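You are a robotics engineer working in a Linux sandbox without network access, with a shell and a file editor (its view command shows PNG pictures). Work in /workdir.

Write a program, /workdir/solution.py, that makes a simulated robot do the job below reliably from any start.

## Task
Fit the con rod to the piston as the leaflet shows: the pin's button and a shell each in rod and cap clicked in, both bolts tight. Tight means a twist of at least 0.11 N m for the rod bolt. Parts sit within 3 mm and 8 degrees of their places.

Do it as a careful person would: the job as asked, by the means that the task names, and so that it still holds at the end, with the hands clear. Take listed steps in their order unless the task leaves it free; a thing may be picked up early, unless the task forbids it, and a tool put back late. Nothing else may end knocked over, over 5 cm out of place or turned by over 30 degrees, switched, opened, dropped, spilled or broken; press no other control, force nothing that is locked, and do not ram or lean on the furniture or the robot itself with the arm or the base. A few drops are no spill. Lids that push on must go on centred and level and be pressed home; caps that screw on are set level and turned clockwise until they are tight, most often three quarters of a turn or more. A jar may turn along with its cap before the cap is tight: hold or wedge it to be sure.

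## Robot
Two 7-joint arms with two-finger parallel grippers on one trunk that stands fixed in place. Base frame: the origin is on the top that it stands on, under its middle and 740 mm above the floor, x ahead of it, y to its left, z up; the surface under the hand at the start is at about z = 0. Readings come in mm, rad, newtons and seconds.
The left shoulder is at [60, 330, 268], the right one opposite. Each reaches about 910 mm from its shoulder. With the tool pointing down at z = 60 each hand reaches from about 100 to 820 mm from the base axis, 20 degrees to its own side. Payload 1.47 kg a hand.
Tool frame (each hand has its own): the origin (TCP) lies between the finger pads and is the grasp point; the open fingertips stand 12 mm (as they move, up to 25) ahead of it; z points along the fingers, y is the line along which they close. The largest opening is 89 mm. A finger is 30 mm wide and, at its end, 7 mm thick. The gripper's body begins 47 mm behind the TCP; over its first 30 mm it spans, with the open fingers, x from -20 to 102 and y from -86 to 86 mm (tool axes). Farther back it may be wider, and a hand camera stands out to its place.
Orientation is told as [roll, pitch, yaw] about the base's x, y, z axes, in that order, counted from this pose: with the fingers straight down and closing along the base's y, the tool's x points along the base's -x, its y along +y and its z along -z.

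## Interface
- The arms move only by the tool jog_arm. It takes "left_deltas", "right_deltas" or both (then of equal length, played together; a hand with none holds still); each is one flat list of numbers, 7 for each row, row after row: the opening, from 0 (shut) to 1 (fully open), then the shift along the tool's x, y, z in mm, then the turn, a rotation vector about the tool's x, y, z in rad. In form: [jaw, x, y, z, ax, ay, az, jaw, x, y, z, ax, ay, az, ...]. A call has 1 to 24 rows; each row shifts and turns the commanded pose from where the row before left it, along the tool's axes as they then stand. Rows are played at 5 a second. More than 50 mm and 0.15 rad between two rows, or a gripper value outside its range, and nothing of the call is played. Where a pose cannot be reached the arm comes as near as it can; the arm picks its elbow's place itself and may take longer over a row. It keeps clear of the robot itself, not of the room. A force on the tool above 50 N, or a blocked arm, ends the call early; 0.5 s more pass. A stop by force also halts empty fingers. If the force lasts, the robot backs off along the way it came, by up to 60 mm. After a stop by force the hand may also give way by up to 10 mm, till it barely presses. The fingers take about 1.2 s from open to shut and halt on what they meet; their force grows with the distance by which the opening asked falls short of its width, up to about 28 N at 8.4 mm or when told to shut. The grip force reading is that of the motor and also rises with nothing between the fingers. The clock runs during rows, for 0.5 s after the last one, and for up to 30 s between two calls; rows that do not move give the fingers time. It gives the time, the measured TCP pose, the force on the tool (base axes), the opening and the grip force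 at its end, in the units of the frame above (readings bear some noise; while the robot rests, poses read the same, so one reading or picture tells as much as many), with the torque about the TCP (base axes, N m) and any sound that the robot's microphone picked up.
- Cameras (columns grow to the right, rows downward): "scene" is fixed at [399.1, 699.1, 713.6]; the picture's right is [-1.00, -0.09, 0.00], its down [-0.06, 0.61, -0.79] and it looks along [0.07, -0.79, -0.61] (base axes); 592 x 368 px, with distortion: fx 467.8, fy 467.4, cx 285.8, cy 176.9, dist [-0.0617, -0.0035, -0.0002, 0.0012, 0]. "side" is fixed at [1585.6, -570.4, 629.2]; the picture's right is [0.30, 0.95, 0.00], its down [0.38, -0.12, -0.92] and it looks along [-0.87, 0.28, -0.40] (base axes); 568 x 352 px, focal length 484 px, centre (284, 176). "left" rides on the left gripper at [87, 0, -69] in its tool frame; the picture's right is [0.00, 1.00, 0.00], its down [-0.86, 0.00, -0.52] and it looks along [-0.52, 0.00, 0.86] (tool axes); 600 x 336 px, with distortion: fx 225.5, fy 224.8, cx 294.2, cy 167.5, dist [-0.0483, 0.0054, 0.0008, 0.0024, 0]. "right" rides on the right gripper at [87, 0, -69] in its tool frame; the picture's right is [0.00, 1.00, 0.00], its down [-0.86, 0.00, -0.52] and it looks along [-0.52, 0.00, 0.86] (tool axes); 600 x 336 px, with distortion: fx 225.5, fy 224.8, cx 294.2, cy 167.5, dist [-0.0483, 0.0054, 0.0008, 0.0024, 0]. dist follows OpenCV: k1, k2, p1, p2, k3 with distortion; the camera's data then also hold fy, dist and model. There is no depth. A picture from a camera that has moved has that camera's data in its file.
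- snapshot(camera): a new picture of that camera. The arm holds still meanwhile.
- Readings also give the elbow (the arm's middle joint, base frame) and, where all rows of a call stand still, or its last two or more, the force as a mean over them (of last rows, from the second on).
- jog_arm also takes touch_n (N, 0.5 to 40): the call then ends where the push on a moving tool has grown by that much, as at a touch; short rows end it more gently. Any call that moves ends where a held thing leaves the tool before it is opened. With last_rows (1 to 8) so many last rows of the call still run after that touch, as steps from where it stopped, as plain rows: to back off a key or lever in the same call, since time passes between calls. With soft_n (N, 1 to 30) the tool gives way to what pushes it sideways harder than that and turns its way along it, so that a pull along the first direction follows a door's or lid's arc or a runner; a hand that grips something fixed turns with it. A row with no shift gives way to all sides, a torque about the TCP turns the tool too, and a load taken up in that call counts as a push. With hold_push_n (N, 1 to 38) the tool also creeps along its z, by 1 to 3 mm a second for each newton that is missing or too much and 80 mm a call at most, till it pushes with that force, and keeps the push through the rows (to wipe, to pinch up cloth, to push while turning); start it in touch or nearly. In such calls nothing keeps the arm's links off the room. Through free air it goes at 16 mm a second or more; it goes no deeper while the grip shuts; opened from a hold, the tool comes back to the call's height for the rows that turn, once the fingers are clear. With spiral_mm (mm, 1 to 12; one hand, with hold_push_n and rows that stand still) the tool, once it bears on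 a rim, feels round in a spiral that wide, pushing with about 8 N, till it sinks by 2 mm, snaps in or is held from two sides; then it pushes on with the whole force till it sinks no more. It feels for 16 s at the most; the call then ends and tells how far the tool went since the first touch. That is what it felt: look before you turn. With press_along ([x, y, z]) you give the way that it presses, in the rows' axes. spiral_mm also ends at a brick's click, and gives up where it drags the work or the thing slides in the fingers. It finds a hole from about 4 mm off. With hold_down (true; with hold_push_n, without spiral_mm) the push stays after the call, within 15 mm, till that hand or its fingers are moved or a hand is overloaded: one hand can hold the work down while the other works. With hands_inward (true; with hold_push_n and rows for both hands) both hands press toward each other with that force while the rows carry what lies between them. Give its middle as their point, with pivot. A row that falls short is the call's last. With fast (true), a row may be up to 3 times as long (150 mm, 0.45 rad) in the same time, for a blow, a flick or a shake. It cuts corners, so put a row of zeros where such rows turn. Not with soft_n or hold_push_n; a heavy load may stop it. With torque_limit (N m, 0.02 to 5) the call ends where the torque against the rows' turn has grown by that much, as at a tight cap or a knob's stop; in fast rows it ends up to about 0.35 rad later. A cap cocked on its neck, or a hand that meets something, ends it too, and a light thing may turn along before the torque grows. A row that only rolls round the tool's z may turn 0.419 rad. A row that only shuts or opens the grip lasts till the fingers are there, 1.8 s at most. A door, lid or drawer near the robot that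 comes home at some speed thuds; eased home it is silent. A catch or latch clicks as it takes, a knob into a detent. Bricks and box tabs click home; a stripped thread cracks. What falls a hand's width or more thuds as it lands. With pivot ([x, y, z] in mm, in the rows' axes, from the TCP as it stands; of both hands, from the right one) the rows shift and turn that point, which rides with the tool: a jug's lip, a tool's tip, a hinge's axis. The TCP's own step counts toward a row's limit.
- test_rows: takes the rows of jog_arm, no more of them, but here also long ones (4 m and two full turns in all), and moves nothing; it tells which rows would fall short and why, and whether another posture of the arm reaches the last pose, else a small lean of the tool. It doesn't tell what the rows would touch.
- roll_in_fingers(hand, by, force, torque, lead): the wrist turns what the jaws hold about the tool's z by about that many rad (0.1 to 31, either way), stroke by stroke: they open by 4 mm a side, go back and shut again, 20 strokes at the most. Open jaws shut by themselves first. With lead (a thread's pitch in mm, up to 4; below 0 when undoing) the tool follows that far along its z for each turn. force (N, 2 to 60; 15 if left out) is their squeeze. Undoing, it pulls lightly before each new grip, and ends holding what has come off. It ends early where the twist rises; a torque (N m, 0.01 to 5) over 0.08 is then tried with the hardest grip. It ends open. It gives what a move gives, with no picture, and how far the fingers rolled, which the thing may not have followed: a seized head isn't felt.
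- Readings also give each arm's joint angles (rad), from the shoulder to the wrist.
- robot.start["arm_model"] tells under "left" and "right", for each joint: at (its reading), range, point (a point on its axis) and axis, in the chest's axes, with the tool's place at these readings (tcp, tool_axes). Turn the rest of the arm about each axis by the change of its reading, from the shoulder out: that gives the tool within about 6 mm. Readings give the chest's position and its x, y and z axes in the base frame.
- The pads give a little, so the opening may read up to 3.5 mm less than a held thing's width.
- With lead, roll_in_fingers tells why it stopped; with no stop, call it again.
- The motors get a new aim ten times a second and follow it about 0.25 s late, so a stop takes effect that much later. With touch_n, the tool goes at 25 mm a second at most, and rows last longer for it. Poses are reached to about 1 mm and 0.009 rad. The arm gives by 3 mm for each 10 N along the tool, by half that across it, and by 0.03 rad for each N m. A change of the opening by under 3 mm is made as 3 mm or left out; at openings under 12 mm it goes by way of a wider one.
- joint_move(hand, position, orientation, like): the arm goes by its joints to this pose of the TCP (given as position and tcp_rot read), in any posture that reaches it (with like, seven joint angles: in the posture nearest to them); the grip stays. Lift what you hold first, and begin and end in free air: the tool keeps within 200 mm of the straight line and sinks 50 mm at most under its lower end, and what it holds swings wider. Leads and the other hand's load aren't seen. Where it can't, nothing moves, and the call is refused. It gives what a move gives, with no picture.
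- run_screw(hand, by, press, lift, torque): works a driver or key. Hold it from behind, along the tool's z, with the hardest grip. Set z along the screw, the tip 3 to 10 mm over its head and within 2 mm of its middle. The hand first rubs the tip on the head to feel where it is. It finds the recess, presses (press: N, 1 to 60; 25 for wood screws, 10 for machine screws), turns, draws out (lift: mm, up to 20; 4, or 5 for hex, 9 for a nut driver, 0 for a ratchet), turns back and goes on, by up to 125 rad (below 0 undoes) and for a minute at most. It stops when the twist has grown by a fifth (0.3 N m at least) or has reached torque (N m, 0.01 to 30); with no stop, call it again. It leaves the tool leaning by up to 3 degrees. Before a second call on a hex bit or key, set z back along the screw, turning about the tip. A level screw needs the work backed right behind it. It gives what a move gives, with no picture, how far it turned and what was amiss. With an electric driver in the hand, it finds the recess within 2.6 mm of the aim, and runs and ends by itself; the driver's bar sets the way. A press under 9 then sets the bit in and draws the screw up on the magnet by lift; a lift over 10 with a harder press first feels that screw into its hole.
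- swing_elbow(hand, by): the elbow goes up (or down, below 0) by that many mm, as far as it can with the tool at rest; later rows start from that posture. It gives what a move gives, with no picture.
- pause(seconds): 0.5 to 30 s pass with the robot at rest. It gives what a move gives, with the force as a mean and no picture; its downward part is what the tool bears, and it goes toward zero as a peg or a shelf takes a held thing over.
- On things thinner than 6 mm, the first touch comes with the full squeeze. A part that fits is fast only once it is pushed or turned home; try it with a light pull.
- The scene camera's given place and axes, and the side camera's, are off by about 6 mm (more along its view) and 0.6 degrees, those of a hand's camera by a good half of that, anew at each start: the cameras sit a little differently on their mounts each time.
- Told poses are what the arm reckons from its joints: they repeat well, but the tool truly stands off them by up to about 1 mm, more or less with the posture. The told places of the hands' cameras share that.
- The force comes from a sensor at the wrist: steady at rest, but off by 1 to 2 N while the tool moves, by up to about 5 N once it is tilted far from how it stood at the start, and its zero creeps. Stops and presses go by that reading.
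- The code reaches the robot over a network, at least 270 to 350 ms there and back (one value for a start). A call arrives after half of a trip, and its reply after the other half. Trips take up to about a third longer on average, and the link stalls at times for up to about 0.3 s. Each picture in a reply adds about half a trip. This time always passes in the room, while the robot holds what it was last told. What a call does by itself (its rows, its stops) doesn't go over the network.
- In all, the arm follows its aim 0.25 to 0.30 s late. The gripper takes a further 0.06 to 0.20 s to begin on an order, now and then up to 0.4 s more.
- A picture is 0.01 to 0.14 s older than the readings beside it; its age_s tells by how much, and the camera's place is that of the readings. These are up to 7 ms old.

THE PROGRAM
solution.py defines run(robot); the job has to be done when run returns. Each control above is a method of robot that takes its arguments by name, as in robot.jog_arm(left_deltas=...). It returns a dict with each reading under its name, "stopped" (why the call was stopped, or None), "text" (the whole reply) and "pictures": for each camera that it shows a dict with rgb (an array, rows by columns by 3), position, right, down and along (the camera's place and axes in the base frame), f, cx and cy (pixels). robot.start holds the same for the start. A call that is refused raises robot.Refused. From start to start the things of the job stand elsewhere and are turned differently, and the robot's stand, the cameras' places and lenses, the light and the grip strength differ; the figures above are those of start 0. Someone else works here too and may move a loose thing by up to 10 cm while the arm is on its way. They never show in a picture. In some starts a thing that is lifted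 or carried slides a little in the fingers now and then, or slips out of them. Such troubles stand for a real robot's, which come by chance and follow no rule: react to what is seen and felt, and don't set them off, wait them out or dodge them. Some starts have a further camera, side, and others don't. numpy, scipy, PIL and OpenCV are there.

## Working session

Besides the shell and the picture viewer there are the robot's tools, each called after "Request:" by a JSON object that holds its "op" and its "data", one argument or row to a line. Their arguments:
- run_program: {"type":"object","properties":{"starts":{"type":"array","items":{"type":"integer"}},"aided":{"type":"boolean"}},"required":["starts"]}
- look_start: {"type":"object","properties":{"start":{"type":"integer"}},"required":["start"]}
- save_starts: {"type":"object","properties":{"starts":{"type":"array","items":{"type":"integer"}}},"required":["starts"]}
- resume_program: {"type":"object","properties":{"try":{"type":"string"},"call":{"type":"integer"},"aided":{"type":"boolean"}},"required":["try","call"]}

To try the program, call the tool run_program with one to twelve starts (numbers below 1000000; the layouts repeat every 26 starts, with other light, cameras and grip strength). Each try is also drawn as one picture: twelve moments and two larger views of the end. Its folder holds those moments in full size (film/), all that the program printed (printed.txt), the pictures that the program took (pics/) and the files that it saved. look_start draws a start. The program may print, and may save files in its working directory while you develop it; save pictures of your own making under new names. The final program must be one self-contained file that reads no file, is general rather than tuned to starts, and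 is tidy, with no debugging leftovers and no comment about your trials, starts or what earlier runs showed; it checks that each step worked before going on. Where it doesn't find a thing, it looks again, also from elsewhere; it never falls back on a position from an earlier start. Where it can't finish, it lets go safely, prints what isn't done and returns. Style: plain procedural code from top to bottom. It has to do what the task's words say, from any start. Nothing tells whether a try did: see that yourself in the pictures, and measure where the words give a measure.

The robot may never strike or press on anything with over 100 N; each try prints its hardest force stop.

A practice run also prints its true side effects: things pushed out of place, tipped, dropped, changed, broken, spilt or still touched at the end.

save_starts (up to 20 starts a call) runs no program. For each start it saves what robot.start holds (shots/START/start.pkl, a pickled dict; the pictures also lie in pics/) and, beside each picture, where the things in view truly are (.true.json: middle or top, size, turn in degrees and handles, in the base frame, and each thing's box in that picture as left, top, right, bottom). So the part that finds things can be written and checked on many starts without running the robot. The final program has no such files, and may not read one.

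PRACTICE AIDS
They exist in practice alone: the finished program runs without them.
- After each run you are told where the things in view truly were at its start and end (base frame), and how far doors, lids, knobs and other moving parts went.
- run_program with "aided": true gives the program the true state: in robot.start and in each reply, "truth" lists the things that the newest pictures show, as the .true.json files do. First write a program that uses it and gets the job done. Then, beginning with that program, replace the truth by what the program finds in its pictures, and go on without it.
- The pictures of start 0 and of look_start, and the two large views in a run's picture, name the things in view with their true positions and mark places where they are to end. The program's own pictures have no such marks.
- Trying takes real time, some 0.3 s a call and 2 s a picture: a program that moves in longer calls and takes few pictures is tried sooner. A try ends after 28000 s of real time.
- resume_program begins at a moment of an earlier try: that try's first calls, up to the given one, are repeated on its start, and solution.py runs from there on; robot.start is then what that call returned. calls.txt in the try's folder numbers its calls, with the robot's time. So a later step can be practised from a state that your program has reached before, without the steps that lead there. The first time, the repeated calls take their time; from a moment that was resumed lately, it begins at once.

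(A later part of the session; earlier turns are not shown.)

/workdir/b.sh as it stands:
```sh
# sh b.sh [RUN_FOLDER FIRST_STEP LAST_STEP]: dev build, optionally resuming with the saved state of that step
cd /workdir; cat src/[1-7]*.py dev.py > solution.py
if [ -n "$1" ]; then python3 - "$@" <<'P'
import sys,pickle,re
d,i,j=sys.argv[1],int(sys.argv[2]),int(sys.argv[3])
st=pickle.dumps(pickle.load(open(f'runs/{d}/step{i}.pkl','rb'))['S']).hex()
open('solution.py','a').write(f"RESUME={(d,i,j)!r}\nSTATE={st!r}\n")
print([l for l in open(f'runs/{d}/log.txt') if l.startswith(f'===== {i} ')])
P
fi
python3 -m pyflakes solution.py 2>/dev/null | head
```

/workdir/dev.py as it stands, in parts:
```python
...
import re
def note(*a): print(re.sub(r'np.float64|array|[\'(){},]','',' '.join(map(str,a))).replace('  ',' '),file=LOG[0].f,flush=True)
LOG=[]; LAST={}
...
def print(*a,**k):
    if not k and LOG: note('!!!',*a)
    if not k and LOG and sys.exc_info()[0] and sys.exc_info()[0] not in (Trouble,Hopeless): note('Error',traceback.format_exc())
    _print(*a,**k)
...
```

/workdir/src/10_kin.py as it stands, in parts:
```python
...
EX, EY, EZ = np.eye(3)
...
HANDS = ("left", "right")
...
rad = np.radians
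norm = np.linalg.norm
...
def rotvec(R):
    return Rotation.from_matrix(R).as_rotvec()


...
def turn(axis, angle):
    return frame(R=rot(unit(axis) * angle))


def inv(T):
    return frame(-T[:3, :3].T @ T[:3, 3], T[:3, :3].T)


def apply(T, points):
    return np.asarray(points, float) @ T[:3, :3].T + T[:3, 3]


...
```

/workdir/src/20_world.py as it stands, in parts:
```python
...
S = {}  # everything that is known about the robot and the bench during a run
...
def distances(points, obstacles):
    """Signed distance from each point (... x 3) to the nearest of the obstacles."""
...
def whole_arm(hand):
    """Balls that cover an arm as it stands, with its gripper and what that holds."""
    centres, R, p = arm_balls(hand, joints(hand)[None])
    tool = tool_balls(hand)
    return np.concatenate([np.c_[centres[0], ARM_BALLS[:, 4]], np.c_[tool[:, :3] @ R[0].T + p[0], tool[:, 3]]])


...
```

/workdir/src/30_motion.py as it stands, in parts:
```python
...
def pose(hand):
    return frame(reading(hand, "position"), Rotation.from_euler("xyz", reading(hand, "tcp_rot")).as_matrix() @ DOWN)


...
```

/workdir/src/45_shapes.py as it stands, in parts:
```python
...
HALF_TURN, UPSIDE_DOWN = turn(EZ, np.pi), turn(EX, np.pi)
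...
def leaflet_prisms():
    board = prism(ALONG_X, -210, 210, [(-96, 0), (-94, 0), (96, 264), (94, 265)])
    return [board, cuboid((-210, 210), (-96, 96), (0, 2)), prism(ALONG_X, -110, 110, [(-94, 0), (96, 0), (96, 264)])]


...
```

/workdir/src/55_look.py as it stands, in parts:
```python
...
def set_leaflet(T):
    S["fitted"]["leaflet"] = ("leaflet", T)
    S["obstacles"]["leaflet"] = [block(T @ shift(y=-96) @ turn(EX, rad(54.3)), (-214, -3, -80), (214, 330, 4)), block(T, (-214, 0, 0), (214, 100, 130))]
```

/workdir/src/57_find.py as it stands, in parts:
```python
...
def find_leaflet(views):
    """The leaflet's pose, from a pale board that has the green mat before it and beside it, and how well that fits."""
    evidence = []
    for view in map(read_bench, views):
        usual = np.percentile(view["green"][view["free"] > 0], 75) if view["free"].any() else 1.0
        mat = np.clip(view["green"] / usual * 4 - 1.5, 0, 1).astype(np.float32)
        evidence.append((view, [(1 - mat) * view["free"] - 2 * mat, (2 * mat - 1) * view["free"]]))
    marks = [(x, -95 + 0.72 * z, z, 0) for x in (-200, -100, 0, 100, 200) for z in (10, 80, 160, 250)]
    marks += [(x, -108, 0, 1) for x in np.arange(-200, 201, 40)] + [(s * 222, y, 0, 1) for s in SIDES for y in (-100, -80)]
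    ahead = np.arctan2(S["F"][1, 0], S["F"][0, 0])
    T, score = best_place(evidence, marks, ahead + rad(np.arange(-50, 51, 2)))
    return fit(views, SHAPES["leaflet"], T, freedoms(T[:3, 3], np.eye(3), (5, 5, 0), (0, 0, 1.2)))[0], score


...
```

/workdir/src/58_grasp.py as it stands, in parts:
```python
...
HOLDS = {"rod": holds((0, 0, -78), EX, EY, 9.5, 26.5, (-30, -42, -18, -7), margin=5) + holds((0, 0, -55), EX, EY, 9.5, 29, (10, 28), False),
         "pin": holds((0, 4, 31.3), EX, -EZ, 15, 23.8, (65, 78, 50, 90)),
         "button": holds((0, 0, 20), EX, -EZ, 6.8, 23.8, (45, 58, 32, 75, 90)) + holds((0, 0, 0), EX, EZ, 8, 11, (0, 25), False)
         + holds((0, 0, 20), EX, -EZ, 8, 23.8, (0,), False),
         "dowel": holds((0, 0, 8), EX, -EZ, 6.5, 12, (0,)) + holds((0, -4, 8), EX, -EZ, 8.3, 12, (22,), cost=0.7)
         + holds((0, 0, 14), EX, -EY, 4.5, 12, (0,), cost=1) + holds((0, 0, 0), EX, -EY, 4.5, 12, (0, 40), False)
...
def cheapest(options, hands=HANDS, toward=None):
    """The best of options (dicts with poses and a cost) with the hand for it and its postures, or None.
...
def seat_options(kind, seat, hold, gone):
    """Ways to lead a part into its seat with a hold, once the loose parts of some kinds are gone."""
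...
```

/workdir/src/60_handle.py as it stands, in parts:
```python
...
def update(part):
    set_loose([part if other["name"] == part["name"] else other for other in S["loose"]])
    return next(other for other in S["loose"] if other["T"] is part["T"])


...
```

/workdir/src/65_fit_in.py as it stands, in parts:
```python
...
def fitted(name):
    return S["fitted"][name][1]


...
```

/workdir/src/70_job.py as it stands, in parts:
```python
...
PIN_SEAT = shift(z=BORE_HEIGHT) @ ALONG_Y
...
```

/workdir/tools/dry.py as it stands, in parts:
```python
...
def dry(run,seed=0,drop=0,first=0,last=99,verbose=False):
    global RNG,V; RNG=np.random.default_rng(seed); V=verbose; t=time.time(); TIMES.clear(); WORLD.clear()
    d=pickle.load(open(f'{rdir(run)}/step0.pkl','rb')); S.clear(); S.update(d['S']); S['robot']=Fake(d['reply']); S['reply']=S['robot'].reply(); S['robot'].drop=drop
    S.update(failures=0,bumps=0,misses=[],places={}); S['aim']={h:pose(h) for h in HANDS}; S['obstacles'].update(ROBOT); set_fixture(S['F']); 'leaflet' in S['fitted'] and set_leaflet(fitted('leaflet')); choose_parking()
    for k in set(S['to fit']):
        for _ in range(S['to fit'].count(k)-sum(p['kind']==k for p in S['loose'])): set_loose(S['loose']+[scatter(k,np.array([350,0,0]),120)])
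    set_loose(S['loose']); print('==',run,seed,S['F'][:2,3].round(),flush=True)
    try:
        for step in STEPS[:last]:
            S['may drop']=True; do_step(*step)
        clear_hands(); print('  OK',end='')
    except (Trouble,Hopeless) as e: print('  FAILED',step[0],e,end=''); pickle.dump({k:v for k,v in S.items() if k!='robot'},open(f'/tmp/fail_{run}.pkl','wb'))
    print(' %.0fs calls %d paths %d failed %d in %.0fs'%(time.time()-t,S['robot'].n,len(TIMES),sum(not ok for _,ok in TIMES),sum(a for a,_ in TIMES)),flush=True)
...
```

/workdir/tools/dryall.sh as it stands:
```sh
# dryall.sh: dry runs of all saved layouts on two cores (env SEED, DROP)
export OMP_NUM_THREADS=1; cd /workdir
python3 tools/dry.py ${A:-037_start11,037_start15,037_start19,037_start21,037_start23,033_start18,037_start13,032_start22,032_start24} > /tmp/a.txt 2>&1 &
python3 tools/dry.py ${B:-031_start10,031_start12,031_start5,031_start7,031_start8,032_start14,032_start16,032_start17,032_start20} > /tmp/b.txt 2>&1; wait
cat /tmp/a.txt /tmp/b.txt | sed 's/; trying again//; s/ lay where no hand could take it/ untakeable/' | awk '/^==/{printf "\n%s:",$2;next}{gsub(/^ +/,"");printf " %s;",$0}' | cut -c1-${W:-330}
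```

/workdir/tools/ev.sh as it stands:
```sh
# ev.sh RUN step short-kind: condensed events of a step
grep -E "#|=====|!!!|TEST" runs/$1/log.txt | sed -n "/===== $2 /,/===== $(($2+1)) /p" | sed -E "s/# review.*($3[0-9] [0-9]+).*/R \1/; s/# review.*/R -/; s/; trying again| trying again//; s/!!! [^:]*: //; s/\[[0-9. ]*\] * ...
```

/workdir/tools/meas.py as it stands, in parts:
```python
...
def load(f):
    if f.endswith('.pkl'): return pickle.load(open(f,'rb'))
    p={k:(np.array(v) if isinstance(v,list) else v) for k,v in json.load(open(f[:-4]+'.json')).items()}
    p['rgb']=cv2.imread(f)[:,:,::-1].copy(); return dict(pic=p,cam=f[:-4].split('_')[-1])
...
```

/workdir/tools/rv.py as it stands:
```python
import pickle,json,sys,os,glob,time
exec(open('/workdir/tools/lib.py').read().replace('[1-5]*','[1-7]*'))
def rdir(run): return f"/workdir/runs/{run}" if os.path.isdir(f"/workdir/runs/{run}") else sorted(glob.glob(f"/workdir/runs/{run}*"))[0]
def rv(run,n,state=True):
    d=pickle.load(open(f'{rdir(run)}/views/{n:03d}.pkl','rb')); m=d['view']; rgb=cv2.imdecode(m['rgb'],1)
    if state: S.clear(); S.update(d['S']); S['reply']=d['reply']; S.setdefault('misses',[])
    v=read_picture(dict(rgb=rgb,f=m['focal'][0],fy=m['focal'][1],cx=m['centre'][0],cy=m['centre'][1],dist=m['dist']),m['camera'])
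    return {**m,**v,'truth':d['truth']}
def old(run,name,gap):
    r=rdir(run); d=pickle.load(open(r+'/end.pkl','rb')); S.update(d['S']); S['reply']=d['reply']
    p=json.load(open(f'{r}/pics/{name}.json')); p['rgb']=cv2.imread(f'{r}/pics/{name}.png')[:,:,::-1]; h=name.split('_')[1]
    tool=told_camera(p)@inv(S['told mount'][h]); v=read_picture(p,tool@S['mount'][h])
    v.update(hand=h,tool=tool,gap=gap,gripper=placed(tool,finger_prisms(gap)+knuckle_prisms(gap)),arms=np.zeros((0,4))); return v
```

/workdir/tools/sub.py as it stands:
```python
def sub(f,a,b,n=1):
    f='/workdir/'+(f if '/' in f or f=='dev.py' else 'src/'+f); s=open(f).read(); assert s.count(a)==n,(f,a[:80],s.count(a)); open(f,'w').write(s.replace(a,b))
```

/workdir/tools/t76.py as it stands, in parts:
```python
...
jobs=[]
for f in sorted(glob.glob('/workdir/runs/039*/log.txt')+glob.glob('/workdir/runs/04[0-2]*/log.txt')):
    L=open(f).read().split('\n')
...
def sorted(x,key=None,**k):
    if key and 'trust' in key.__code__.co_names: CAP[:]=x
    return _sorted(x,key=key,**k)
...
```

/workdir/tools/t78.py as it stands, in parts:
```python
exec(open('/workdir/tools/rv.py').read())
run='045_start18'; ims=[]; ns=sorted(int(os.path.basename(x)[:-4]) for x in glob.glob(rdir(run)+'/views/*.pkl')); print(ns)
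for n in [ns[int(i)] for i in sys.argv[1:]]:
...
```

```bash
cd /workdir && python3 - <<'E'
exec(open('tools/sub.py').read())
sub('55_look.py','turn(EX, rad(54.3)), (-214, -3, -80), (214, 330, 4))','turn(EX, rad(60)), (-214, -3, -60), (214, 310, 4))')
sub('57_find.py','-95 + 0.72 * z','-95 + 0.577 * z')
sub('45_shapes.py','[(-96, 0), (-94, 0), (96, 264), (94, 265)]','[(-96, 0), (-94, 0), (58, 264), (56, 265)]')
sub('45_shapes.py','[(-94, 0), (96, 0), (96, 264)]','[(-94, 0), (96, 0), (58, 264)]')
E
cat > tools/t79.py <<'E'
# leaflet finding on the survey views of earlier runs
exec(open('/workdir/tools/rv.py').read())
R=sorted(glob.glob('runs/039*')+glob.glob('runs/04[0-3]*')+glob.glob('runs/037*'))[int(sys.argv[1])::2]
for r in R:
    run=r.split('/')[-1]; P=pickle.load(open(r+'/step0.pkl','rb'))['S']; last=int([l for l in open(r+'/log.txt') if l.startswith('===== 0')][0].split('call')[1].split()[0])
    V=[rv(run,n) for n in sorted(int(os.path.basename(x)[:-4]) for x in glob.glob(r+'/views/*.pkl')) if n<=last]; S.update(P); old=S['fitted'].pop('leaflet',None)
    for v in V: v['camera']=v['tool']@S['mount'][v['hand']]
    t=[t for v in V for t in v['truth'] or [] if t['name']=='leaflet']; V=[v for v in V if not 30<v['gap']<60]
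    T,sc=find_leaflet(V); e=lambda T:'%.0f/%.0f'%(norm(T[:2,3]-t[-1]['centre'][:2]),abs((np.degrees(rotvec(T[:3,:3])[2])-t[-1]['yaw']+180)%360-180)) if t else '?'
    print(run.replace('start',''),old and e(old[1]),e(T),round(sc,1),end='; ',flush=True)
E
export OMP_NUM_THREADS=1; (python3 tools/t79.py 0 >/tmp/a.txt & python3 tools/t79.py 1 >/tmp/b.txt; wait); cat /tmp/a.txt /tmp/b.txt
```

```text
037_11 4/0 1/0 3.6; 037_15 0/0 2/0 3.0; 037_21 1/0 0/1 3.1; 039_105 1/1 2/1 3.6; 039_119 1/0 1/0 2.8; 039_121 3/1 2/1 3.9; 039_124 2/0 2/0 3.5; 039_128 1/0 2/0 3.5; 040_0 2/0 1/0 3.9; 040_12 2/1 2/0 2.7; 040_4 2/0 2/1 3.4; 040_8 3/0 2/0 3.6; 041_14 1/0 1/0 3.4; 041_2 1/0 0/0 3.8; 041_8 3/0 3/1 3.6; 042_1 1/1 1/1 3.5; 042_20 1/0 2/0 3.5; 042_25 3/0 1/1 3.7; 042_6 3/0 1/0 3.7; 043_1 1/1 1/0 3.4; 043_18 2/0 1/0 3.6; 043_24 2/0 2/0 3.9; 043_5 2/0 2/0 3.7; 037_13 1/0 1/0 3.8; 037_19 3/0 2/0 3.7; 037_23 1/0 1/0 2.9; 039_118 3/1 2/1 3.8; 039_120 2/0 2/1 3.8; 039_122 2/0 1/0 3.8; 039_126 2/0 3/0 3.7; 039_129 3/0 1/0 3.9; 040_10 2/0 2/0 3.9; 040_3 1/0 2/0 3.3; 040_6 3/0 1/0 3.7; 040_9 2/0 2/0 3.4; 041_17 3/0 1/0 3.6; 041_3 0/0 1/1 3.3; 041_9 1/0 2/0 3.4; 042_16 2/0 1/1 3.2; 042_21 1/0 0/1 3.1; 042_4 2/0 2/1 3.4; 042_7 4/0 1/0 3.1; 043_11 1/0 1/0 3.7; 043_21 1/0 0/1 3.0; 043_25 3/0 1/0 3.7; 
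```

```bash
cd /workdir && sh b.sh && time W=200 sh tools/dryall.sh | sed -E 's/ low [A-Za-z0-9.]+ [0-9.]+;//g'
```

```text
037_start11: the pin: no hand gets to the seat of the pin; the pin: no hand gets to the seat of the pin; the pin: no hand gets to the seat of the pin; the pin: no hand gets to the seat of the pin; the
037_start15: turn; turn; handover lined cap [0]; OK 38s calls 420 paths 49 failed 0 in 14s;
037_start19: turn; turn; handover lined cap [0]; OK 24s calls 378 paths 45 failed 0 in 4s;
037_start21: turn; turn; drag dowel 0 [ 298. -135.    8.]; the second dowel: the dowel untakeable; handover lined cap [0]; OK 66s calls 429 paths 54 failed 8 in 35s;
037_start23: turn; turn; drag dowel 0 [ 98. -87.   8.]; the first dowel: the dowel untakeable; handover lined cap [16]; handover lined cap [0]; OK 37s calls 538 paths 72 fa
033_start18: put down copper shell; put down bright shell; handover lined cap [2]; drag bolt 0 [107.  24.   6.]; the first bolt: the bolt untakeable; OK 50s calls 412 paths
037_start13: handover lined cap [0]; OK 23s calls 357 paths 40 failed 0 in 4s;
032_start22: drag button 0 [383. 118.  10.]; the pin's button: the button untakeable; handover lined cap [0]; OK 78s calls 467 paths 78 failed 6 in 46s;
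032_start24: put down copper shell; handover lined cap [3]; OK 145s calls 409 paths 56 failed 15 in 120s;
031_start10: handover lined cap [0]; OK 27s calls 323 paths 38 failed 0 in 3s;
031_start12: handover lined cap [2]; OK 25s calls 328 paths 37 failed 0 in 6s;
031_start5: handover lined cap [0]; OK 29s calls 354 paths 37 failed 0 in 9s;
031_start7: handover lined cap [2]; OK 43s calls 347 paths 40 failed 2 in 24s;
031_start8: handover lined cap [1]; OK 103s calls 356 paths 55 failed 16 in 81s;
032_start14: handover lined cap [2]; OK 23s calls 324 paths 38 failed 0 in 6s;
032_start16: handover lined cap [0]; drag bolt 0 [148. 217.   6.]; the second bolt: the bolt untakeable; OK 32s calls 353 paths 39 failed 0 in 6s;
032_start17: put down rod; handover lined cap [2]; put down bolt; OK 39s calls 382 paths 43 failed 0 in 12s;
032_start20: handover lined cap [2]; OK 34s calls 330 paths 38 failed 0 in 15s;
real	7m52.012s
user	13m39.273s
sys	0m0.598s
```

```bash
cd /workdir && cat > /tmp/a.py <<'E'
exec(open('/workdir/tools/rv.py').read())
for run in ('037_start11','043_start11'):
  for n in sorted(int(os.path.basename(x)[:-4]) for x in glob.glob(rdir(run)+'/views/*.pkl')):
    d=pickle.load(open(f'{rdir(run)}/views/{n:03d}.pkl','rb')); S.clear(); S.update(d['S']); S['reply']=d['reply']
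    if 'leaflet' not in S.get('fitted',{}): continue
    set_leaflet(fitted('leaflet')); h=d['view']['hand']; B=whole_arm(h); dd=distances(B[:,:3],S['obstacles']['leaflet'])-B[:,3]
    if dd.min()<25: print(run[:3],n,h[0],round(dd.min()),dd.argmin(),[x['kind'] for x in S['held'].values()],pose(h)[:3,3].round(),pose(h)[:3,2].round(2),apply(inv(fitted('leaflet')),B[dd.argmin(),:3]).round())
d=pickle.load(open(rdir('037_start11')+'/step2.pkl','rb')); S.clear(); S.update(d['S']); S['reply']=d['reply']; S.update(failures=0); print(T2vec if 0 else '',inv(S['F'])@fitted('leaflet'))
for new in (0,1):
    if new: set_leaflet(fitted('leaflet'))
    for G in (np.eye(4),HALF_TURN):
        seat=S['F']@G@PIN_SEAT
        print(new,[(i,len(os_),[o and round(o['cost'],1) for o in [cheapest(os_,[h]) for h in HANDS]]) for i,hold in enumerate(HOLDS['pin']) for os_ in [seat_options('pin',seat,hold,HOLDS)]])
E
python3 /tmp/a.py | sed 's/np.float64//g; s/  */ /g'
```

```text
037 79 r -5 42 ['rod'] [ 318. -250. 166.] [-0.74 -0.01 -0.67] [196. -28. 147.]
037 160 r -5 40 ['pin'] [ 322. -248. 59.] [-0.66 -0.37 -0.66] [159. -54. 104.]
037 199 r -6 19 ['button'] [ 292. -248. 59.] [-0.74 -0.34 -0.58] [ 96. -28. 202.]
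043 102 r -3 42 ['rod'] [ 317. -250. 166.] [-0.74 0. -0.68] [192. -29. 149.]
043 214 r -2 42 ['pin'] [ 315. -250. 70.] [-0.21 -0. -0.98] [197. -42. 127.]
043 361 l 19 42 ['button'] [ 285. -250. 73.] [-0.26 0. -0.97] [206. -68. 124.]
 [[ 0.94 0.34 0. -166.94]
 [ -0.34 0.94 0. 324.24]
 [ 0. 0. 1. 0. ]
 [ 0. 0. 0. 1. ]]
0 [(0, 0, [None, None]), (1, 0, [None, None]), (2, 0, [None, None]), (3, 0, [None, None]), (4, 0, [None, None]), (5, 0, [None, None]), (6, 0, [None, None]), (7, 0, [None, None])]
0 [(0, 0, [None, None]), (1, 0, [None, None]), (2, 0, [None, None]), (3, 2, [(2.8), (1.8)]), (4, 3, [(3.0), (1.5)]), (5, 0, [None, None]), (6, 0, [None, None]), (7, 0, [None, None])]
1 [(0, 0, [None, None]), (1, 0, [None, None]), (2, 0, [None, None]), (3, 0, [None, None]), (4, 0, [None, None]), (5, 0, [None, None]), (6, 0, [None, None]), (7, 0, [None, None])]
1 [(0, 0, [None, None]), (1, 0, [None, None]), (2, 0, [None, None]), (3, 0, [None, None]), (4, 0, [None, None]), (5, 0, [None, None]), (6, 0, [None, None]), (7, 0, [None, None])]
```

```bash
cd /workdir && wc -l src/*.py && cat b.sh && cat tools/dryall.sh && grep -n "def set_leaflet" -A22 src/55_look.py
```

```text
   168 src/10_kin.py
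   157 src/20_world.py
   312 src/30_motion.py
   260 src/40_fit.py
    88 src/45_shapes.py
   148 src/55_look.py
   241 src/57_find.py
   198 src/58_grasp.py
   360 src/60_handle.py
   262 src/65_fit_in.py
   176 src/70_job.py
  2370 total
# sh b.sh [RUN_FOLDER FIRST_STEP LAST_STEP]: dev build, optionally resuming with the saved state of that step
cd /workdir; cat src/[1-7]*.py dev.py > solution.py
if [ -n "$1" ]; then python3 - "$@" <<'P'
import sys,pickle,re
d,i,j=sys.argv[1],int(sys.argv[2]),int(sys.argv[3])
st=pickle.dumps(pickle.load(open(f'runs/{d}/step{i}.pkl','rb'))['S']).hex()
open('solution.py','a').write(f"RESUME={(d,i,j)!r}\nSTATE={st!r}\n")
print([l for l in open(f'runs/{d}/log.txt') if l.startswith(f'===== {i} ')])
P
fi
python3 -m pyflakes solution.py 2>/dev/null | head
# dryall.sh: dry runs of all saved layouts on two cores (env SEED, DROP)
export OMP_NUM_THREADS=1; cd /workdir
python3 tools/dry.py ${A:-037_start11,037_start15,037_start19,037_start21,037_start23,033_start18,037_start13,032_start22,032_start24} > /tmp/a.txt 2>&1 &
python3 tools/dry.py ${B:-031_start10,031_start12,031_start5,031_start7,031_start8,032_start14,032_start16,032_start17,032_start20} > /tmp/b.txt 2>&1; wait
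cat /tmp/a.txt /tmp/b.txt | sed 's/; trying again//; s/ lay where no hand could take it/ untakeable/' | awk '/^==/{printf "\n%s:",$2;next}{gsub(/^ +/,"");printf " %s;",$0}' | cut -c1-${W:-330}
146:def set_leaflet(T):
147-    S["fitted"]["leaflet"] = ("leaflet", T)
148-    S["obstacles"]["leaflet"] = [block(T @ shift(y=-96) @ turn(EX, rad(60)), (-214, -3, -60), (214, 310, 4)), block(T, (-214, 0, 0), (214, 100, 130))]
```

```bash
cd /workdir && cat src/58_grasp.py
```

```text
# ----------------------------------------------------------------------------------------------
# Choosing a hand and a hold
# ----------------------------------------------------------------------------------------------
def holds(point, closing, lead, depth, width, tilts, fits=True, cost=0.0, margin=8.0):
    """Ways to hold a part: dicts with its pose in the tool frame, and whether it can be fitted from there.

    The fingers close along `closing` on `width`, and come at `point` along `lead`, tilted about the closing
    axis. Their foremost edge or corner ends `depth` beyond that point. All this is in the part's frame.
    The tilts come in the order of preference."""
    found = []
    for rank, tilt in enumerate(tilts):
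        for side in SIDES:
            R = axes(rot(closing * rad(tilt)) @ lead, side * closing)
            way = lead @ R
            share = np.clip(way[0] / 0.35, -1, 1)
            corner = np.array([13 * share, 0, tip(width) - 2])
            ahead = 2 + 13 * abs(way[0]) * (1 - abs(share))
            tool = frame(np.asarray(point) + lead * (depth - ahead) - R @ corner, R)
            found.append({"part": inv(tool), "pad": corner - 5 * EZ, "width": width, "open": min(width + 2 * margin, FULL_GAP),
                          "fits": fits, "cost": cost + 0.25 * rank})
    return found


def fingertips(point, tilts=(0,), closing=EX):
    """Ways to set shut fingers on a point of a part."""
    return holds(point, closing, -EZ, 0, 0, tilts, margin=0)


def spins(count):
    return [turn(EZ, a) for a in np.arange(count) * 2 * np.pi / count]


def rolled(found, angles):
    """The same holds further round a ring."""
    return [{**hold, "part": hold["part"] @ turn(EY, rad(angle)), "cost": hold["cost"] + abs(angle) / 20} for angle in angles for hold in found]


SHELL_HOLDS = (rolled(holds((0, 0, -25.1), EY, -EZ, -2.5, 22, (0,)), (0, 18, -18))
               + holds((0, 0, 0), EX, -EZ, 12, 50, (0, 20), False, 0.3) + holds((0, -12, 0), EX, -EZ, 20, 50, (45,), False, 0.5)
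               + holds((0, -5, 0), EX, EZ, -1.5, 50, (-60,), False, 0.5))
CAP_HOLDS = (rolled(holds((0, 0, 32.5), EY, -EZ, 12, 24, (0,)), (0, 15, -15)) + holds((32, 0, 0), EY, EZ, 16, 24, (0,), False)
             + holds((27, 0, 0), EY, EZ, 20, 24, (25, -25, 45, -45), False, 0.3) + holds((BOLT_SPAN + 2, 0, 17), EZ, EY, 9, 34, (0, 30, -30), False, 1))
HOLDS = {"rod": holds((0, 0, -78), EX, EY, 9.5, 26.5, (-30, -42, -18, -7), margin=5) + holds((0, 0, -55), EX, EY, 9.5, 29, (10, 28), False),
         "pin": holds((0, 4, 31.3), EX, -EZ, 15, 23.8, (65, 78, 50, 90)),
         "button": holds((0, 0, 20), EX, -EZ, 6.8, 23.8, (45, 58, 32, 75, 90)) + holds((0, 0, 0), EX, EZ, 8, 11, (0, 25), False)
         + holds((0, 0, 20), EX, -EZ, 8, 23.8, (0,), False),
         "dowel": holds((0, 0, 8), EX, -EZ, 6.5, 12, (0,)) + holds((0, -4, 8), EX, -EZ, 8.3, 12, (22,), cost=0.7)
         + holds((0, 0, 14), EX, -EY, 4.5, 12, (0,), cost=1) + holds((0, 0, 0), EX, -EY, 4.5, 12, (0, 40), False)
         + holds((0, 0, 0), EZ, -EY, 4.5, 16, (0, 40), False),
         "copper shell": SHELL_HOLDS, "bright shell": SHELL_HOLDS, "cap": CAP_HOLDS, "lined cap": CAP_HOLDS,
         "bolt": holds((0, 0, 7), EX, -EY, 6, 16, (35, 22, 48, 10)) + holds((0, 0, 0), EX, -EY, 6, 16, (-15, -35), False)}
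SPINS = {kind: spins(12 if kind in ("pin", "button", "dowel", "bolt") else 2) for kind in HOLDS}
SAME = {kind: SPINS[kind] + [UPSIDE_DOWN @ G for G in SPINS[kind] if kind in ("pin", "dowel")] for kind in HOLDS}

ASSEMBLY = ("piston", "rod", "lined cap")  # what the fingers may touch at a seat

# The way of each part into its seat, in the seat's frame: from where it is aimed to where it is let go.
SHELL_WAY = [shift(z=38), shift(z=2.7)]
WAYS = {"rod": [shift(0, -90, 45), shift(z=45), shift()], "pin": [shift(z=70), shift(z=21)], "button": [shift(z=20), shift(z=0.5)],
        "dowel": [shift(z=20), shift()], "copper shell": SHELL_WAY, "bright shell": SHELL_WAY, "lined cap": [shift(z=24), shift()],
        "bolt": [shift(z=58), shift(z=21)]}


def cover_balls(kind, X):
    """Balls that cover a part at the pose X."""
    cells, member = np.unique(np.round((POINTS[kind] - MIDDLE[kind]) / 18), axis=0, return_inverse=True)
    groups = [apply(X, POINTS[kind][member.ravel() == i]) for i in range(len(cells))]
    return np.array([[*group.mean(axis=0), norm(group - group.mean(axis=0), axis=1).max()] for group in groups])


def passage(poses, gaps, skip):
    """A cost for leading the gripper through the poses with these openings; infinite if it does not fit.

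    The fingers may touch the obstacles that are named in skip."""
    stations = np.array(dense(poses, 12, 0.1))
    balls = np.concatenate([gripper_balls(gap) for gap in gaps])
    fingers = balls[:, 3] < 5
    near, low = tool_room(stations, balls[fingers], skip)
    if near.min() < 0.5 or low.min() < 0.8:
        return np.inf
    wide = min(np.min(tool_room(stations, balls[~fingers])), allowed_room(stations, balls).min() + 1.5)
    return 1.5 * max(1 - near.min() / 6, 0) ** 2 + 2.5 * max(1 - wide / 18, 0) ** 2 if wide > 1.5 else np.inf


def cheapest(options, hands=HANDS, toward=None):
    """The best of options (dicts with poses and a cost) with the hand for it and its postures, or None.

    The more often a step has failed, the more chance has a say, so that it is not tried the same way again."""
    best = None
    options = [{**option, "cost": option["cost"] + RANDOM.uniform(0, 0.6 * np.clip(S["failures"] - 1, 0, 6))} for option in options]
    for option in sorted(options, key=lambda o: o["cost"]):
        if option["cost"] + 0.3 >= (best["cost"] if best else np.inf):
            break
        for hand in hands:
            cost, q = course(hand, option["poses"], toward=toward)
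            if len(q) and (not best or option["cost"] + cost[0] < best["cost"]):
                best = {**option, "cost": option["cost"] + cost[0], "postures": q, "hand": hand}
    return best


def pick_options(part, hold):
    """Ways to take a part from the bench with a hold: the poses for a first look, for a second one and for the grasp."""
    found = []
    for G in SAME[part["kind"]]:
        grasp = part["T"] @ G @ inv(hold["part"])
        too_low = max(1.5 - tool_room([grasp], gripper_balls(hold["width"])[:20])[1][0], 0)
        if grasp[2, 2] > -0.45 or abs(grasp[2, 1]) > 0.55 or too_low > min(hold["width"] / 4, 6):
            continue
        grasp = moved(grasp, too_low * EZ)
        for back, opening, extra in ((EZ, hold["open"], 0), (-grasp[:3, 2], hold["open"], 0.3), (EZ, hold["width"] + 7, 1)):
            poses = [moved(grasp, 50 * back + 60 * EZ), moved(grasp, 50 * back), grasp]
            cost = passage(poses, (opening, hold["width"]), [part["name"]])
            if cost < np.inf:
                found.append({"poses": poses, "hold": hold, "open": opening, "T": part["T"] @ G, "cost": cost + extra + 3 * abs(grasp[2, 1])})
            if cost < 0.5:
                break
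    return found


def place_options(seat, turns, way, hold, touched=()):
    """Ways to lead what a hold has along its way into a seat: a pose further out, the poses of that way, and the retreat."""
    found, skip = [], [*ASSEMBLY, *touched] + [part["name"] for part in S["loose"] if gap_between(part["T"], seat)[0] < 5]
    for G in turns:
        poses = [seat @ G @ station @ inv(hold["part"]) for station in way]
        if poses[0][2, 2] > 0.1:
            continue
        leave = poses[-1] @ shift(z=-55)
        cost = passage([poses[-1], leave], [hold["open"]], skip)
        for first in (moved(poses[0], 55 * EZ), poses[0] @ shift(z=-55)) if cost < np.inf else ():
            more = passage([first, *poses], [hold["width"]], skip)
            if more < np.inf:
                found.append({"poses": [first, *poses, leave], "hold": hold, "turn": G, "cost": max(cost, more)})
            if more < 0.5:
                break
    return found


def swaps(kind, giving):
    """The holds that the other hand can take while one has a part: (cost, number of the hold, its pose in the first tool's frame)."""
    own = np.concatenate([gripper_balls(gap) for gap in (giving["width"], giving["width"] + 8)])
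    found = []
    for number, hold in enumerate(HOLDS[kind] if kind in ("pin", "button", "lined cap") else []):
        balls = np.concatenate([gripper_balls(gap) for gap in (hold["width"], hold["open"])])
        poses = np.array([giving["part"] @ G @ inv(hold["part"]) for G in SAME[kind]])
        poses = poses[poses[:, 2, 2] < 0.3]
        if len(poses):
            centres = poses[:, None, :3, 3] + balls[:, :3] @ np.swapaxes(poses[:, :3, :3], 1, 2)
            room = np.min([apart(centres - back * poses[:, None, :3, 2], balls[:, 3], own) for back in (0, 12)], axis=0)
            found += [(4 + 2 * max(1 - r / 8, 0) ** 2 + 0.5 * (1 + T[2, 2]), number, T) for r, T in zip(room, poses) if r > 1.0]
    return found


def seat_options(kind, seat, hold, gone):
    """Ways to lead a part into its seat with a hold, once the loose parts of some kinds are gone."""
    loose = S["loose"]
    set_loose([part for part in loose if part["kind"] not in gone])
    found = place_options(seat, SPINS[kind], WAYS[kind], hold) if hold["fits"] else []
    set_loose(loose)
    return found


def free_way(kind, seat):
    """The best way into a seat with any hold, were no loose parts about; its cost is infinite if there is none."""
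    options = [{**option, "cost": option["cost"] + hold["cost"]} for hold in HOLDS[kind] for option in seat_options(kind, seat, hold, HOLDS)]
    return cheapest(options) or {"cost": np.inf}


def prospects(kind, seat):
    """For each hand and hold, what it would cost to get a part from there into its seat, with two handovers at most,
    and the posture for that if it needs none."""
    found = {}
    for number, hold in enumerate(HOLDS[kind]):
        options = seat_options(kind, seat, hold, [kind])
        for hand in HANDS:
            best = cheapest(options, [hand])
            found[hand, number] = (best["cost"] + hold["cost"], best["postures"][0]) if best else (np.inf, None)
    offers = [swaps(kind, hold) for hold in HOLDS[kind]]
    for _ in range(2):
        found = {(hand, number): min([found[hand, number]] + [(HOLDS[kind][number]["cost"] + cost + found[OTHER[hand], other][0], None)
                                                              for cost, other, _ in offers[number]], key=lambda entry: entry[0])
                 for hand, number in found}
    return found


def plan_pick(part, onward):
    """The best way to take a part, given the prospects from there on."""
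    best, options = None, {}
    for (hand, number), (later, toward) in sorted(onward.items(), key=lambda entry: entry[1][0]):
        if later + 0.5 >= (best["cost"] if best else np.inf):
            break
        if number not in options:
            options[number] = pick_options(part, HOLDS[part["kind"]][number])
        option = cheapest(options[number], [hand], toward)
        if option and (not best or option["cost"] + later < best["cost"]):
            best = {**option, "cost": option["cost"] + later, "later": later}
    return best
```

```bash
cd /workdir && cat src/65_fit_in.py
```

```text
# ----------------------------------------------------------------------------------------------
# Putting parts into their seats
# ----------------------------------------------------------------------------------------------
# How far each thing in the fixture may have shifted and turned since it was last seen, along and about its own axes.
PLAY = {"fixture": ((0, 0, 0), (0, 0, 0)), "piston": ((0.3, 0.3, 0), (0, 0, 1.0)), "rod": ((0.5, 0.7, 0.5), (0.4, 0.4, 1.0)),
        "pin": ((0.3, 0.3, 1.0), (0, 0, 0)), "lined cap": ((0.5, 0.5, 0.5), (0.5, 0.5, 1.0))}
# For each part: the push at which its way in ends (N), how far beyond that end it is told to go, and how far short it may stop (mm).
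STROKES = {"rod": (6, 5, 9), "pin": (6, 0, 4), "button": (5, 3, 5.5), "dowel": (4, 3, 2.5), "copper shell": (4, 3, 2.5),
           "bright shell": (4, 3, 2.5), "lined cap": (7, 5, 2.5), "bolt": (5, 0, 8)}
BOSS_PLAY, PIN_PLAY = rad(4.8), rad(1.5)  # how far the rod turns before the piston follows, without the pin and with it
LEADING = {**{kind: (0, 0, 0) for kind in STROKES}, "pin": (0, 0, -31.3), "dowel": (0, 0, -8), "bolt": (0, 0, -47.7)}


def fitted(name):
    return S["fitted"][name][1]


def set_fitted(name, kind, T):
    S["fitted"][name] = kind, T
    if kind in ("rod", "lined cap", "bolt"):
        S["obstacles"][name] = boxes(kind, T)


def fitted_prisms(but=None):
    return [p for name, (kind, T) in S["fitted"].items() if name not in ("leaflet", but) for p in placed(T, PRISMS[kind])]


def refresh(view):
    """Fits the things in the fixture to a view, and gives the shift by which this arm in this posture sees them all."""
    names = [name for name in PLAY if name in S["fitted"]]
    blocks = [freedoms(view["tool"][:3, 3], np.eye(3), (0.8, 0.8, 0.8), (0.15, 0.15, 0.15))]
    blocks += [freedoms(fitted(name)[:3, 3], fitted(name)[:3, :3], *PLAY[name]) for name in names]

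    def only(*numbers):
        return np.concatenate([ways * (number in numbers) for number, ways in enumerate(blocks)])

    sights = [(view, SHAPES[name], fitted(name), only(0, number), view["gripper"] + fitted_prisms(name)) for number, name in enumerate(names, 1)]
    amount, quality = max((align(sights, search) for search in (False, True)), key=lambda found: found[1])
    if quality < 0.15:
        return np.eye(4)
    for number, name in enumerate(names, 1):
        set_fitted(name, name, displaced(fitted(name), amount @ only(number)))
    return displaced(view["tool"], amount @ only(0)) @ inv(view["tool"])


def in_fixture(name, offset):
    """A seat on a thing in the fixture: a function that gives its pose, as a view shows it if one is passed."""
    return lambda view=None: (refresh(view) if view else np.eye(4)) @ fitted(name) @ offset


def in_cap(view=None):
    """The seat of the shell in the cap, which lies on the bench."""
    cap = find("cap")
    if view:
        seen = judge([read_bench(view)], cap)
        if seen and seen["score"] < 0.12:
            review([view], centre(cap), 130)
            raise Trouble("the cap is not where it was")
        set_loose([seen if seen and part is cap else part for part in S["loose"]])
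    return known("cap")["T"] @ UPSIDE_DOWN


def feel(hand, way, push, radius):
    """Presses along a way and feels round in a spiral until what the hand holds sinks in."""
    play(hand, [np.r_[S["jaw"][hand], np.zeros(6)]] * 2, hold_push_n=push, spiral_mm=radius, press_along=(way @ pose(hand)[:3, :3]).tolist())
    S["aim"][hand] = pose(hand)


def snapped():
    return any("snap" in sound or "click" in sound for sound in S["heard"])


def lead_in(hand, kind, seat, spin):
    """Aims what a hand holds at its seat and leads it in; tells whether it went in, or else draws it back."""
    way, (push, beyond, slack) = WAYS[kind], STROKES[kind]
    there = seat()

    def tool_at(station):
        return there @ spin @ station @ inv(S["held"][hand]["part"])

    def short():
        return (inv(there) @ pose(hand) @ S["held"][hand]["part"])[2, 3] - way[-1][2, 3]

    for attempt in range(3):
        for _ in range(3):
            glide(hand, tool_at(way[0]), step=12, touch_n=12)
            there = seat(examine(hand))
            if np.all(np.less(gap_between(pose(hand), tool_at(way[0])), (3, 0.06))):
                break
        glide(hand, tool_at(way[0]))
        if len(way) > 2 and line(hand, tool_at(way[1]), step=8, touch_n=6):
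            continue
        settle(hand, tool_at(way[-2]), apply(S["held"][hand]["part"], LEADING[kind]))
        play(hand, rows_between(hand, tool_at(way[-2]), tool_at(shift(z=-beyond) @ way[-1]), 3), touch_n=push)
        if short() > slack and kind != "rod":
            feel(hand, -there[:3, 2], push + 2, 2.5 + attempt)
        for firm in (12, 17) if kind == "button" and short() <= slack else ():
            if not snapped():
                line(hand, moved(pose(hand), -(firm + 6) * there[:3, 2]), step=2, touch_n=firm)
        if short() <= slack:
            return True
        glide(hand, moved(commanded(hand), (way[-2][2, 3] - way[-1][2, 3] - short() + 6) * there[:3, 2]), step=6)
    glide(hand, tool_at(way[0]), step=12)
    return False


def may_be_in(kind, seat):
    """Whether a part that has left the fingers was right above its seat then, or well inside one that lies level."""
    place = apply(inv(seat), S["places"][kind][0]) - MIDDLE[kind]
    halfway = (WAYS[kind][-2][2, 3] + WAYS[kind][-1][2, 3]) / 2
    return norm(place[:2]) < 10 + SIZE[kind] / 8 and (seat[2, 2] > 0.9 or place[2] < halfway)


def insert(name, kind, seat):
    """Fetches a part, leads it into its seat, lets go and notes where it was left.

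    A part that will not go in is put down, to be taken anew. If one slips out at its seat, the next press tells whether it fell in."""
    option = fetch(kind, seat())
    hand, S["heard"] = option["hand"], []
    try:
        went_in = lead_in(take_up(option), kind, seat, option["turn"])
    except Trouble:
        if hand in S["held"] or not may_be_in(kind, seat()):
            raise
        went_in = True
    if not went_in:
        glide(hand, option["poses"][0], step=12)
        put_down(hand, prospects(kind, seat()))
        raise Trouble(f"the {kind} did not go into its seat")
    left_at = inv(seat()) @ pose(hand) @ S["held"][hand]["part"] if hand in S["held"] else WAYS[kind][-1]
    let_go(hand, option["hold"]["open"])
    set_fitted(name, kind, seat() @ shift(z=left_at[2, 3]))
    S["to fit"].remove(kind)
    glide(hand, pose(hand) @ shift(z=-55), step=12)


def missing(name):
    """Notes that a part is not in its seat after all, and gives the trouble to raise."""
    kind, T = S["fitted"].pop(name)
    S["obstacles"].pop(name, None)
    S["to fit"].append(kind)
    lose(kind, T[:3, 3])
    return Trouble(f"the {kind} is not in its seat")


def press(name, kind, seat, tips, push):
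    """Inserts a part if it is not there yet, and presses shut fingertips on it along its seat's axis; tells how far short of its place it then is."""
    if name not in S["fitted"]:
        insert(name, kind, seat)
    way = [shift(z=max((inv(seat()) @ fitted(name))[2, 3], 0) + 9), shift()]
    option = cheapest([{**o, "cost": o["cost"] + hold["cost"]} for hold in tips for o in place_options(seat(), SPINS[kind], way, hold, S["fitted"])])
    if not option:
        raise Hopeless(f"no hand gets to the {kind} to press it")
    set_gap(option["hand"], 0)
    hand, first = take_up(option), option["poses"][0]
    there = seat(look(hand))
    aim, end = (there @ option["turn"] @ station @ inv(option["hold"]["part"]) for station in way)
    glide(hand, aim, step=12, touch_n=12)
    settle(hand, aim)
    near, deep = (moved(end, height * there[:3, 2]) for height in (6, -push - 3))
    if not play(hand, rows_between(hand, aim, near, 2.5), touch_n=push):
        play(hand, rows_between(hand, near, deep, max(1.2, (push + 10) / 23)), touch_n=push)
    short = (pose(hand)[:3, 3] - end[:3, 3]) @ there[:3, 2]
    set_fitted(name, kind, seat() @ shift(z=max(short, 0)))
    glide(hand, aim, first, step=10)
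    if short < -4:
        raise missing(name)
    return short


def push_home(name, kind, seat, tips, pushes):
    """Presses a part, more firmly each time, until it stands home."""
    if all(press(name, kind, seat, tips, push) > 2.8 for push in pushes):
        raise Hopeless(f"the {kind} does not go home")
    set_fitted(name, kind, seat())


def click_home(kind, seat, tips, push):
    """Presses a part, more firmly each time, until it has been heard to snap in and stands home."""
    for extra in (0, 3, 6):
        if press(kind, kind, seat, tips, push + extra) < 3 and snapped():
            return set_fitted(kind, kind, seat())
    raise Hopeless(f"the {kind} did not click in")


def turned_round():
    """Whether the piston stands the other way round than it did at first."""
    return (inv(S["F"]) @ fitted("piston"))[0, 0] < 0


def turn_round():
    """Lifts the rod off its rests by its big end, turns it half round and sets it down again; the piston goes along.

    Without the pin, the small end drives the piston between its bosses, with some play that has to be made up for."""
    seat, hold = in_fixture("rod", np.eye(4)), holds((0, 0, -25.4), EY, -EZ, 11, 24, (0,), margin=5)[0]
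    options = []
    for half in (np.pi, -np.pi):
        angles = [*np.linspace(0, half, 4), half + np.sign(half) * (PIN_PLAY if "pin" in S["fitted"] else BOSS_PLAY), half]
        way = [shift(z=60), shift(), *[shift(z=18) @ turn(EZ, angle) for angle in angles], HALF_TURN, shift(z=60) @ HALF_TURN]
        for G in SPINS["rod"]:
            poses = [seat() @ G @ station @ inv(hold["part"]) for station in way]
            options.append({"poses": poses, "cost": passage(poses, [hold["width"]], ASSEMBLY)})
    option = cheapest(options)
    if not option:
        raise Hopeless("no hand gets to the rod to turn it")
    set_gap(option["hand"], hold["open"])
    hand, planned = take_up(option), seat()
    above, grasp, *turning, down, _ = seat(look(hand)) @ inv(planned) @ np.array(option["poses"])
    glide(hand, above, blend(above, grasp, 0.7))
    settle(hand, blend(above, grasp, 0.7))
    if line(hand, grasp, step=4, touch_n=5) or abs(set_gap(hand, 0) - hold["width"] + 1) > 4:
        set_gap(hand, hold["open"])
        line(hand, above)
        raise Trouble("the fingers did not get hold of the rod")
    for _ in range(2):
        line(hand, turning[0], step=4, touch_n=30)
    stopped = line(hand, *turning[1:], torque_limit=1.0)
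    if reading(hand, "finger_gap") < hold["width"] - 7:
        line(hand, moved(pose(hand), 60 * EZ), step=12)
        raise Hopeless("the rod has left the fingers while it was turned")
    if stopped:
        line(hand, turning[0])
        down = grasp
    settle(hand, moved(down, 18 * EZ))
    line(hand, moved(down, -4 * EZ), step=2, touch_n=14)
    if pose(hand)[2, 3] > down[2, 3] + 2.5:
        feel(hand, -EZ, 8, 3)
    set_gap(hand, hold["open"])
    line(hand, moved(pose(hand), 60 * EZ), step=12)
    if stopped:
        raise Trouble(f"the rod could not be turned ({stopped})")
    for name in {"piston", "rod", "pin", "button"} & set(S["fitted"]):
        set_fitted(name, name, S["F"] @ HALF_TURN @ inv(S["F"]) @ fitted(name))


def tighten(name, seat):
    """Turns a bolt down by its head, and tells whether the twist rose to what is asked."""
    hold = holds((0, 0, 13.8), EX, -EZ, 11, 15, (0,), margin=6)[0]
    option = cheapest(place_options(seat(), SPINS["bolt"], [shift(z=45), shift()], hold, [name]))
    if not option:
        raise Hopeless(f"no hand gets to the {name}")
    set_gap(option["hand"], hold["open"])
    hand = take_up(option)
    glide(hand, option["poses"][1])
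    there = seat(look(hand))
    proud = (inv(seat()) @ fitted(name))[2, 3]
    grasp = there @ option["turn"] @ inv(hold["part"])
    glide(hand, moved(grasp, (proud + 22) * EZ))
    settle(hand, moved(grasp, (proud + 22) * EZ))
    for _ in range(5):
        line(hand, frame(grasp[:3, 3] + proud * EZ, commanded(hand)[:3, :3]), step=3, touch_n=5)
        reply = call("roll_in_fingers", hand=hand, by=20, force=15, torque=0.16, lead=1.25)
        S["aim"][hand], S["jaw"][hand] = pose(hand), reading(hand, "finger_gap") / FULL_GAP
        tight = "rose to the torque" in (reply["stopped"] or "")
        set_gap(hand, hold["open"])
        if tight:
            break
        proud = max(proud - 3.2, 0)
    glide(hand, moved(pose(hand), 50 * EZ), step=12)
    return tight
```

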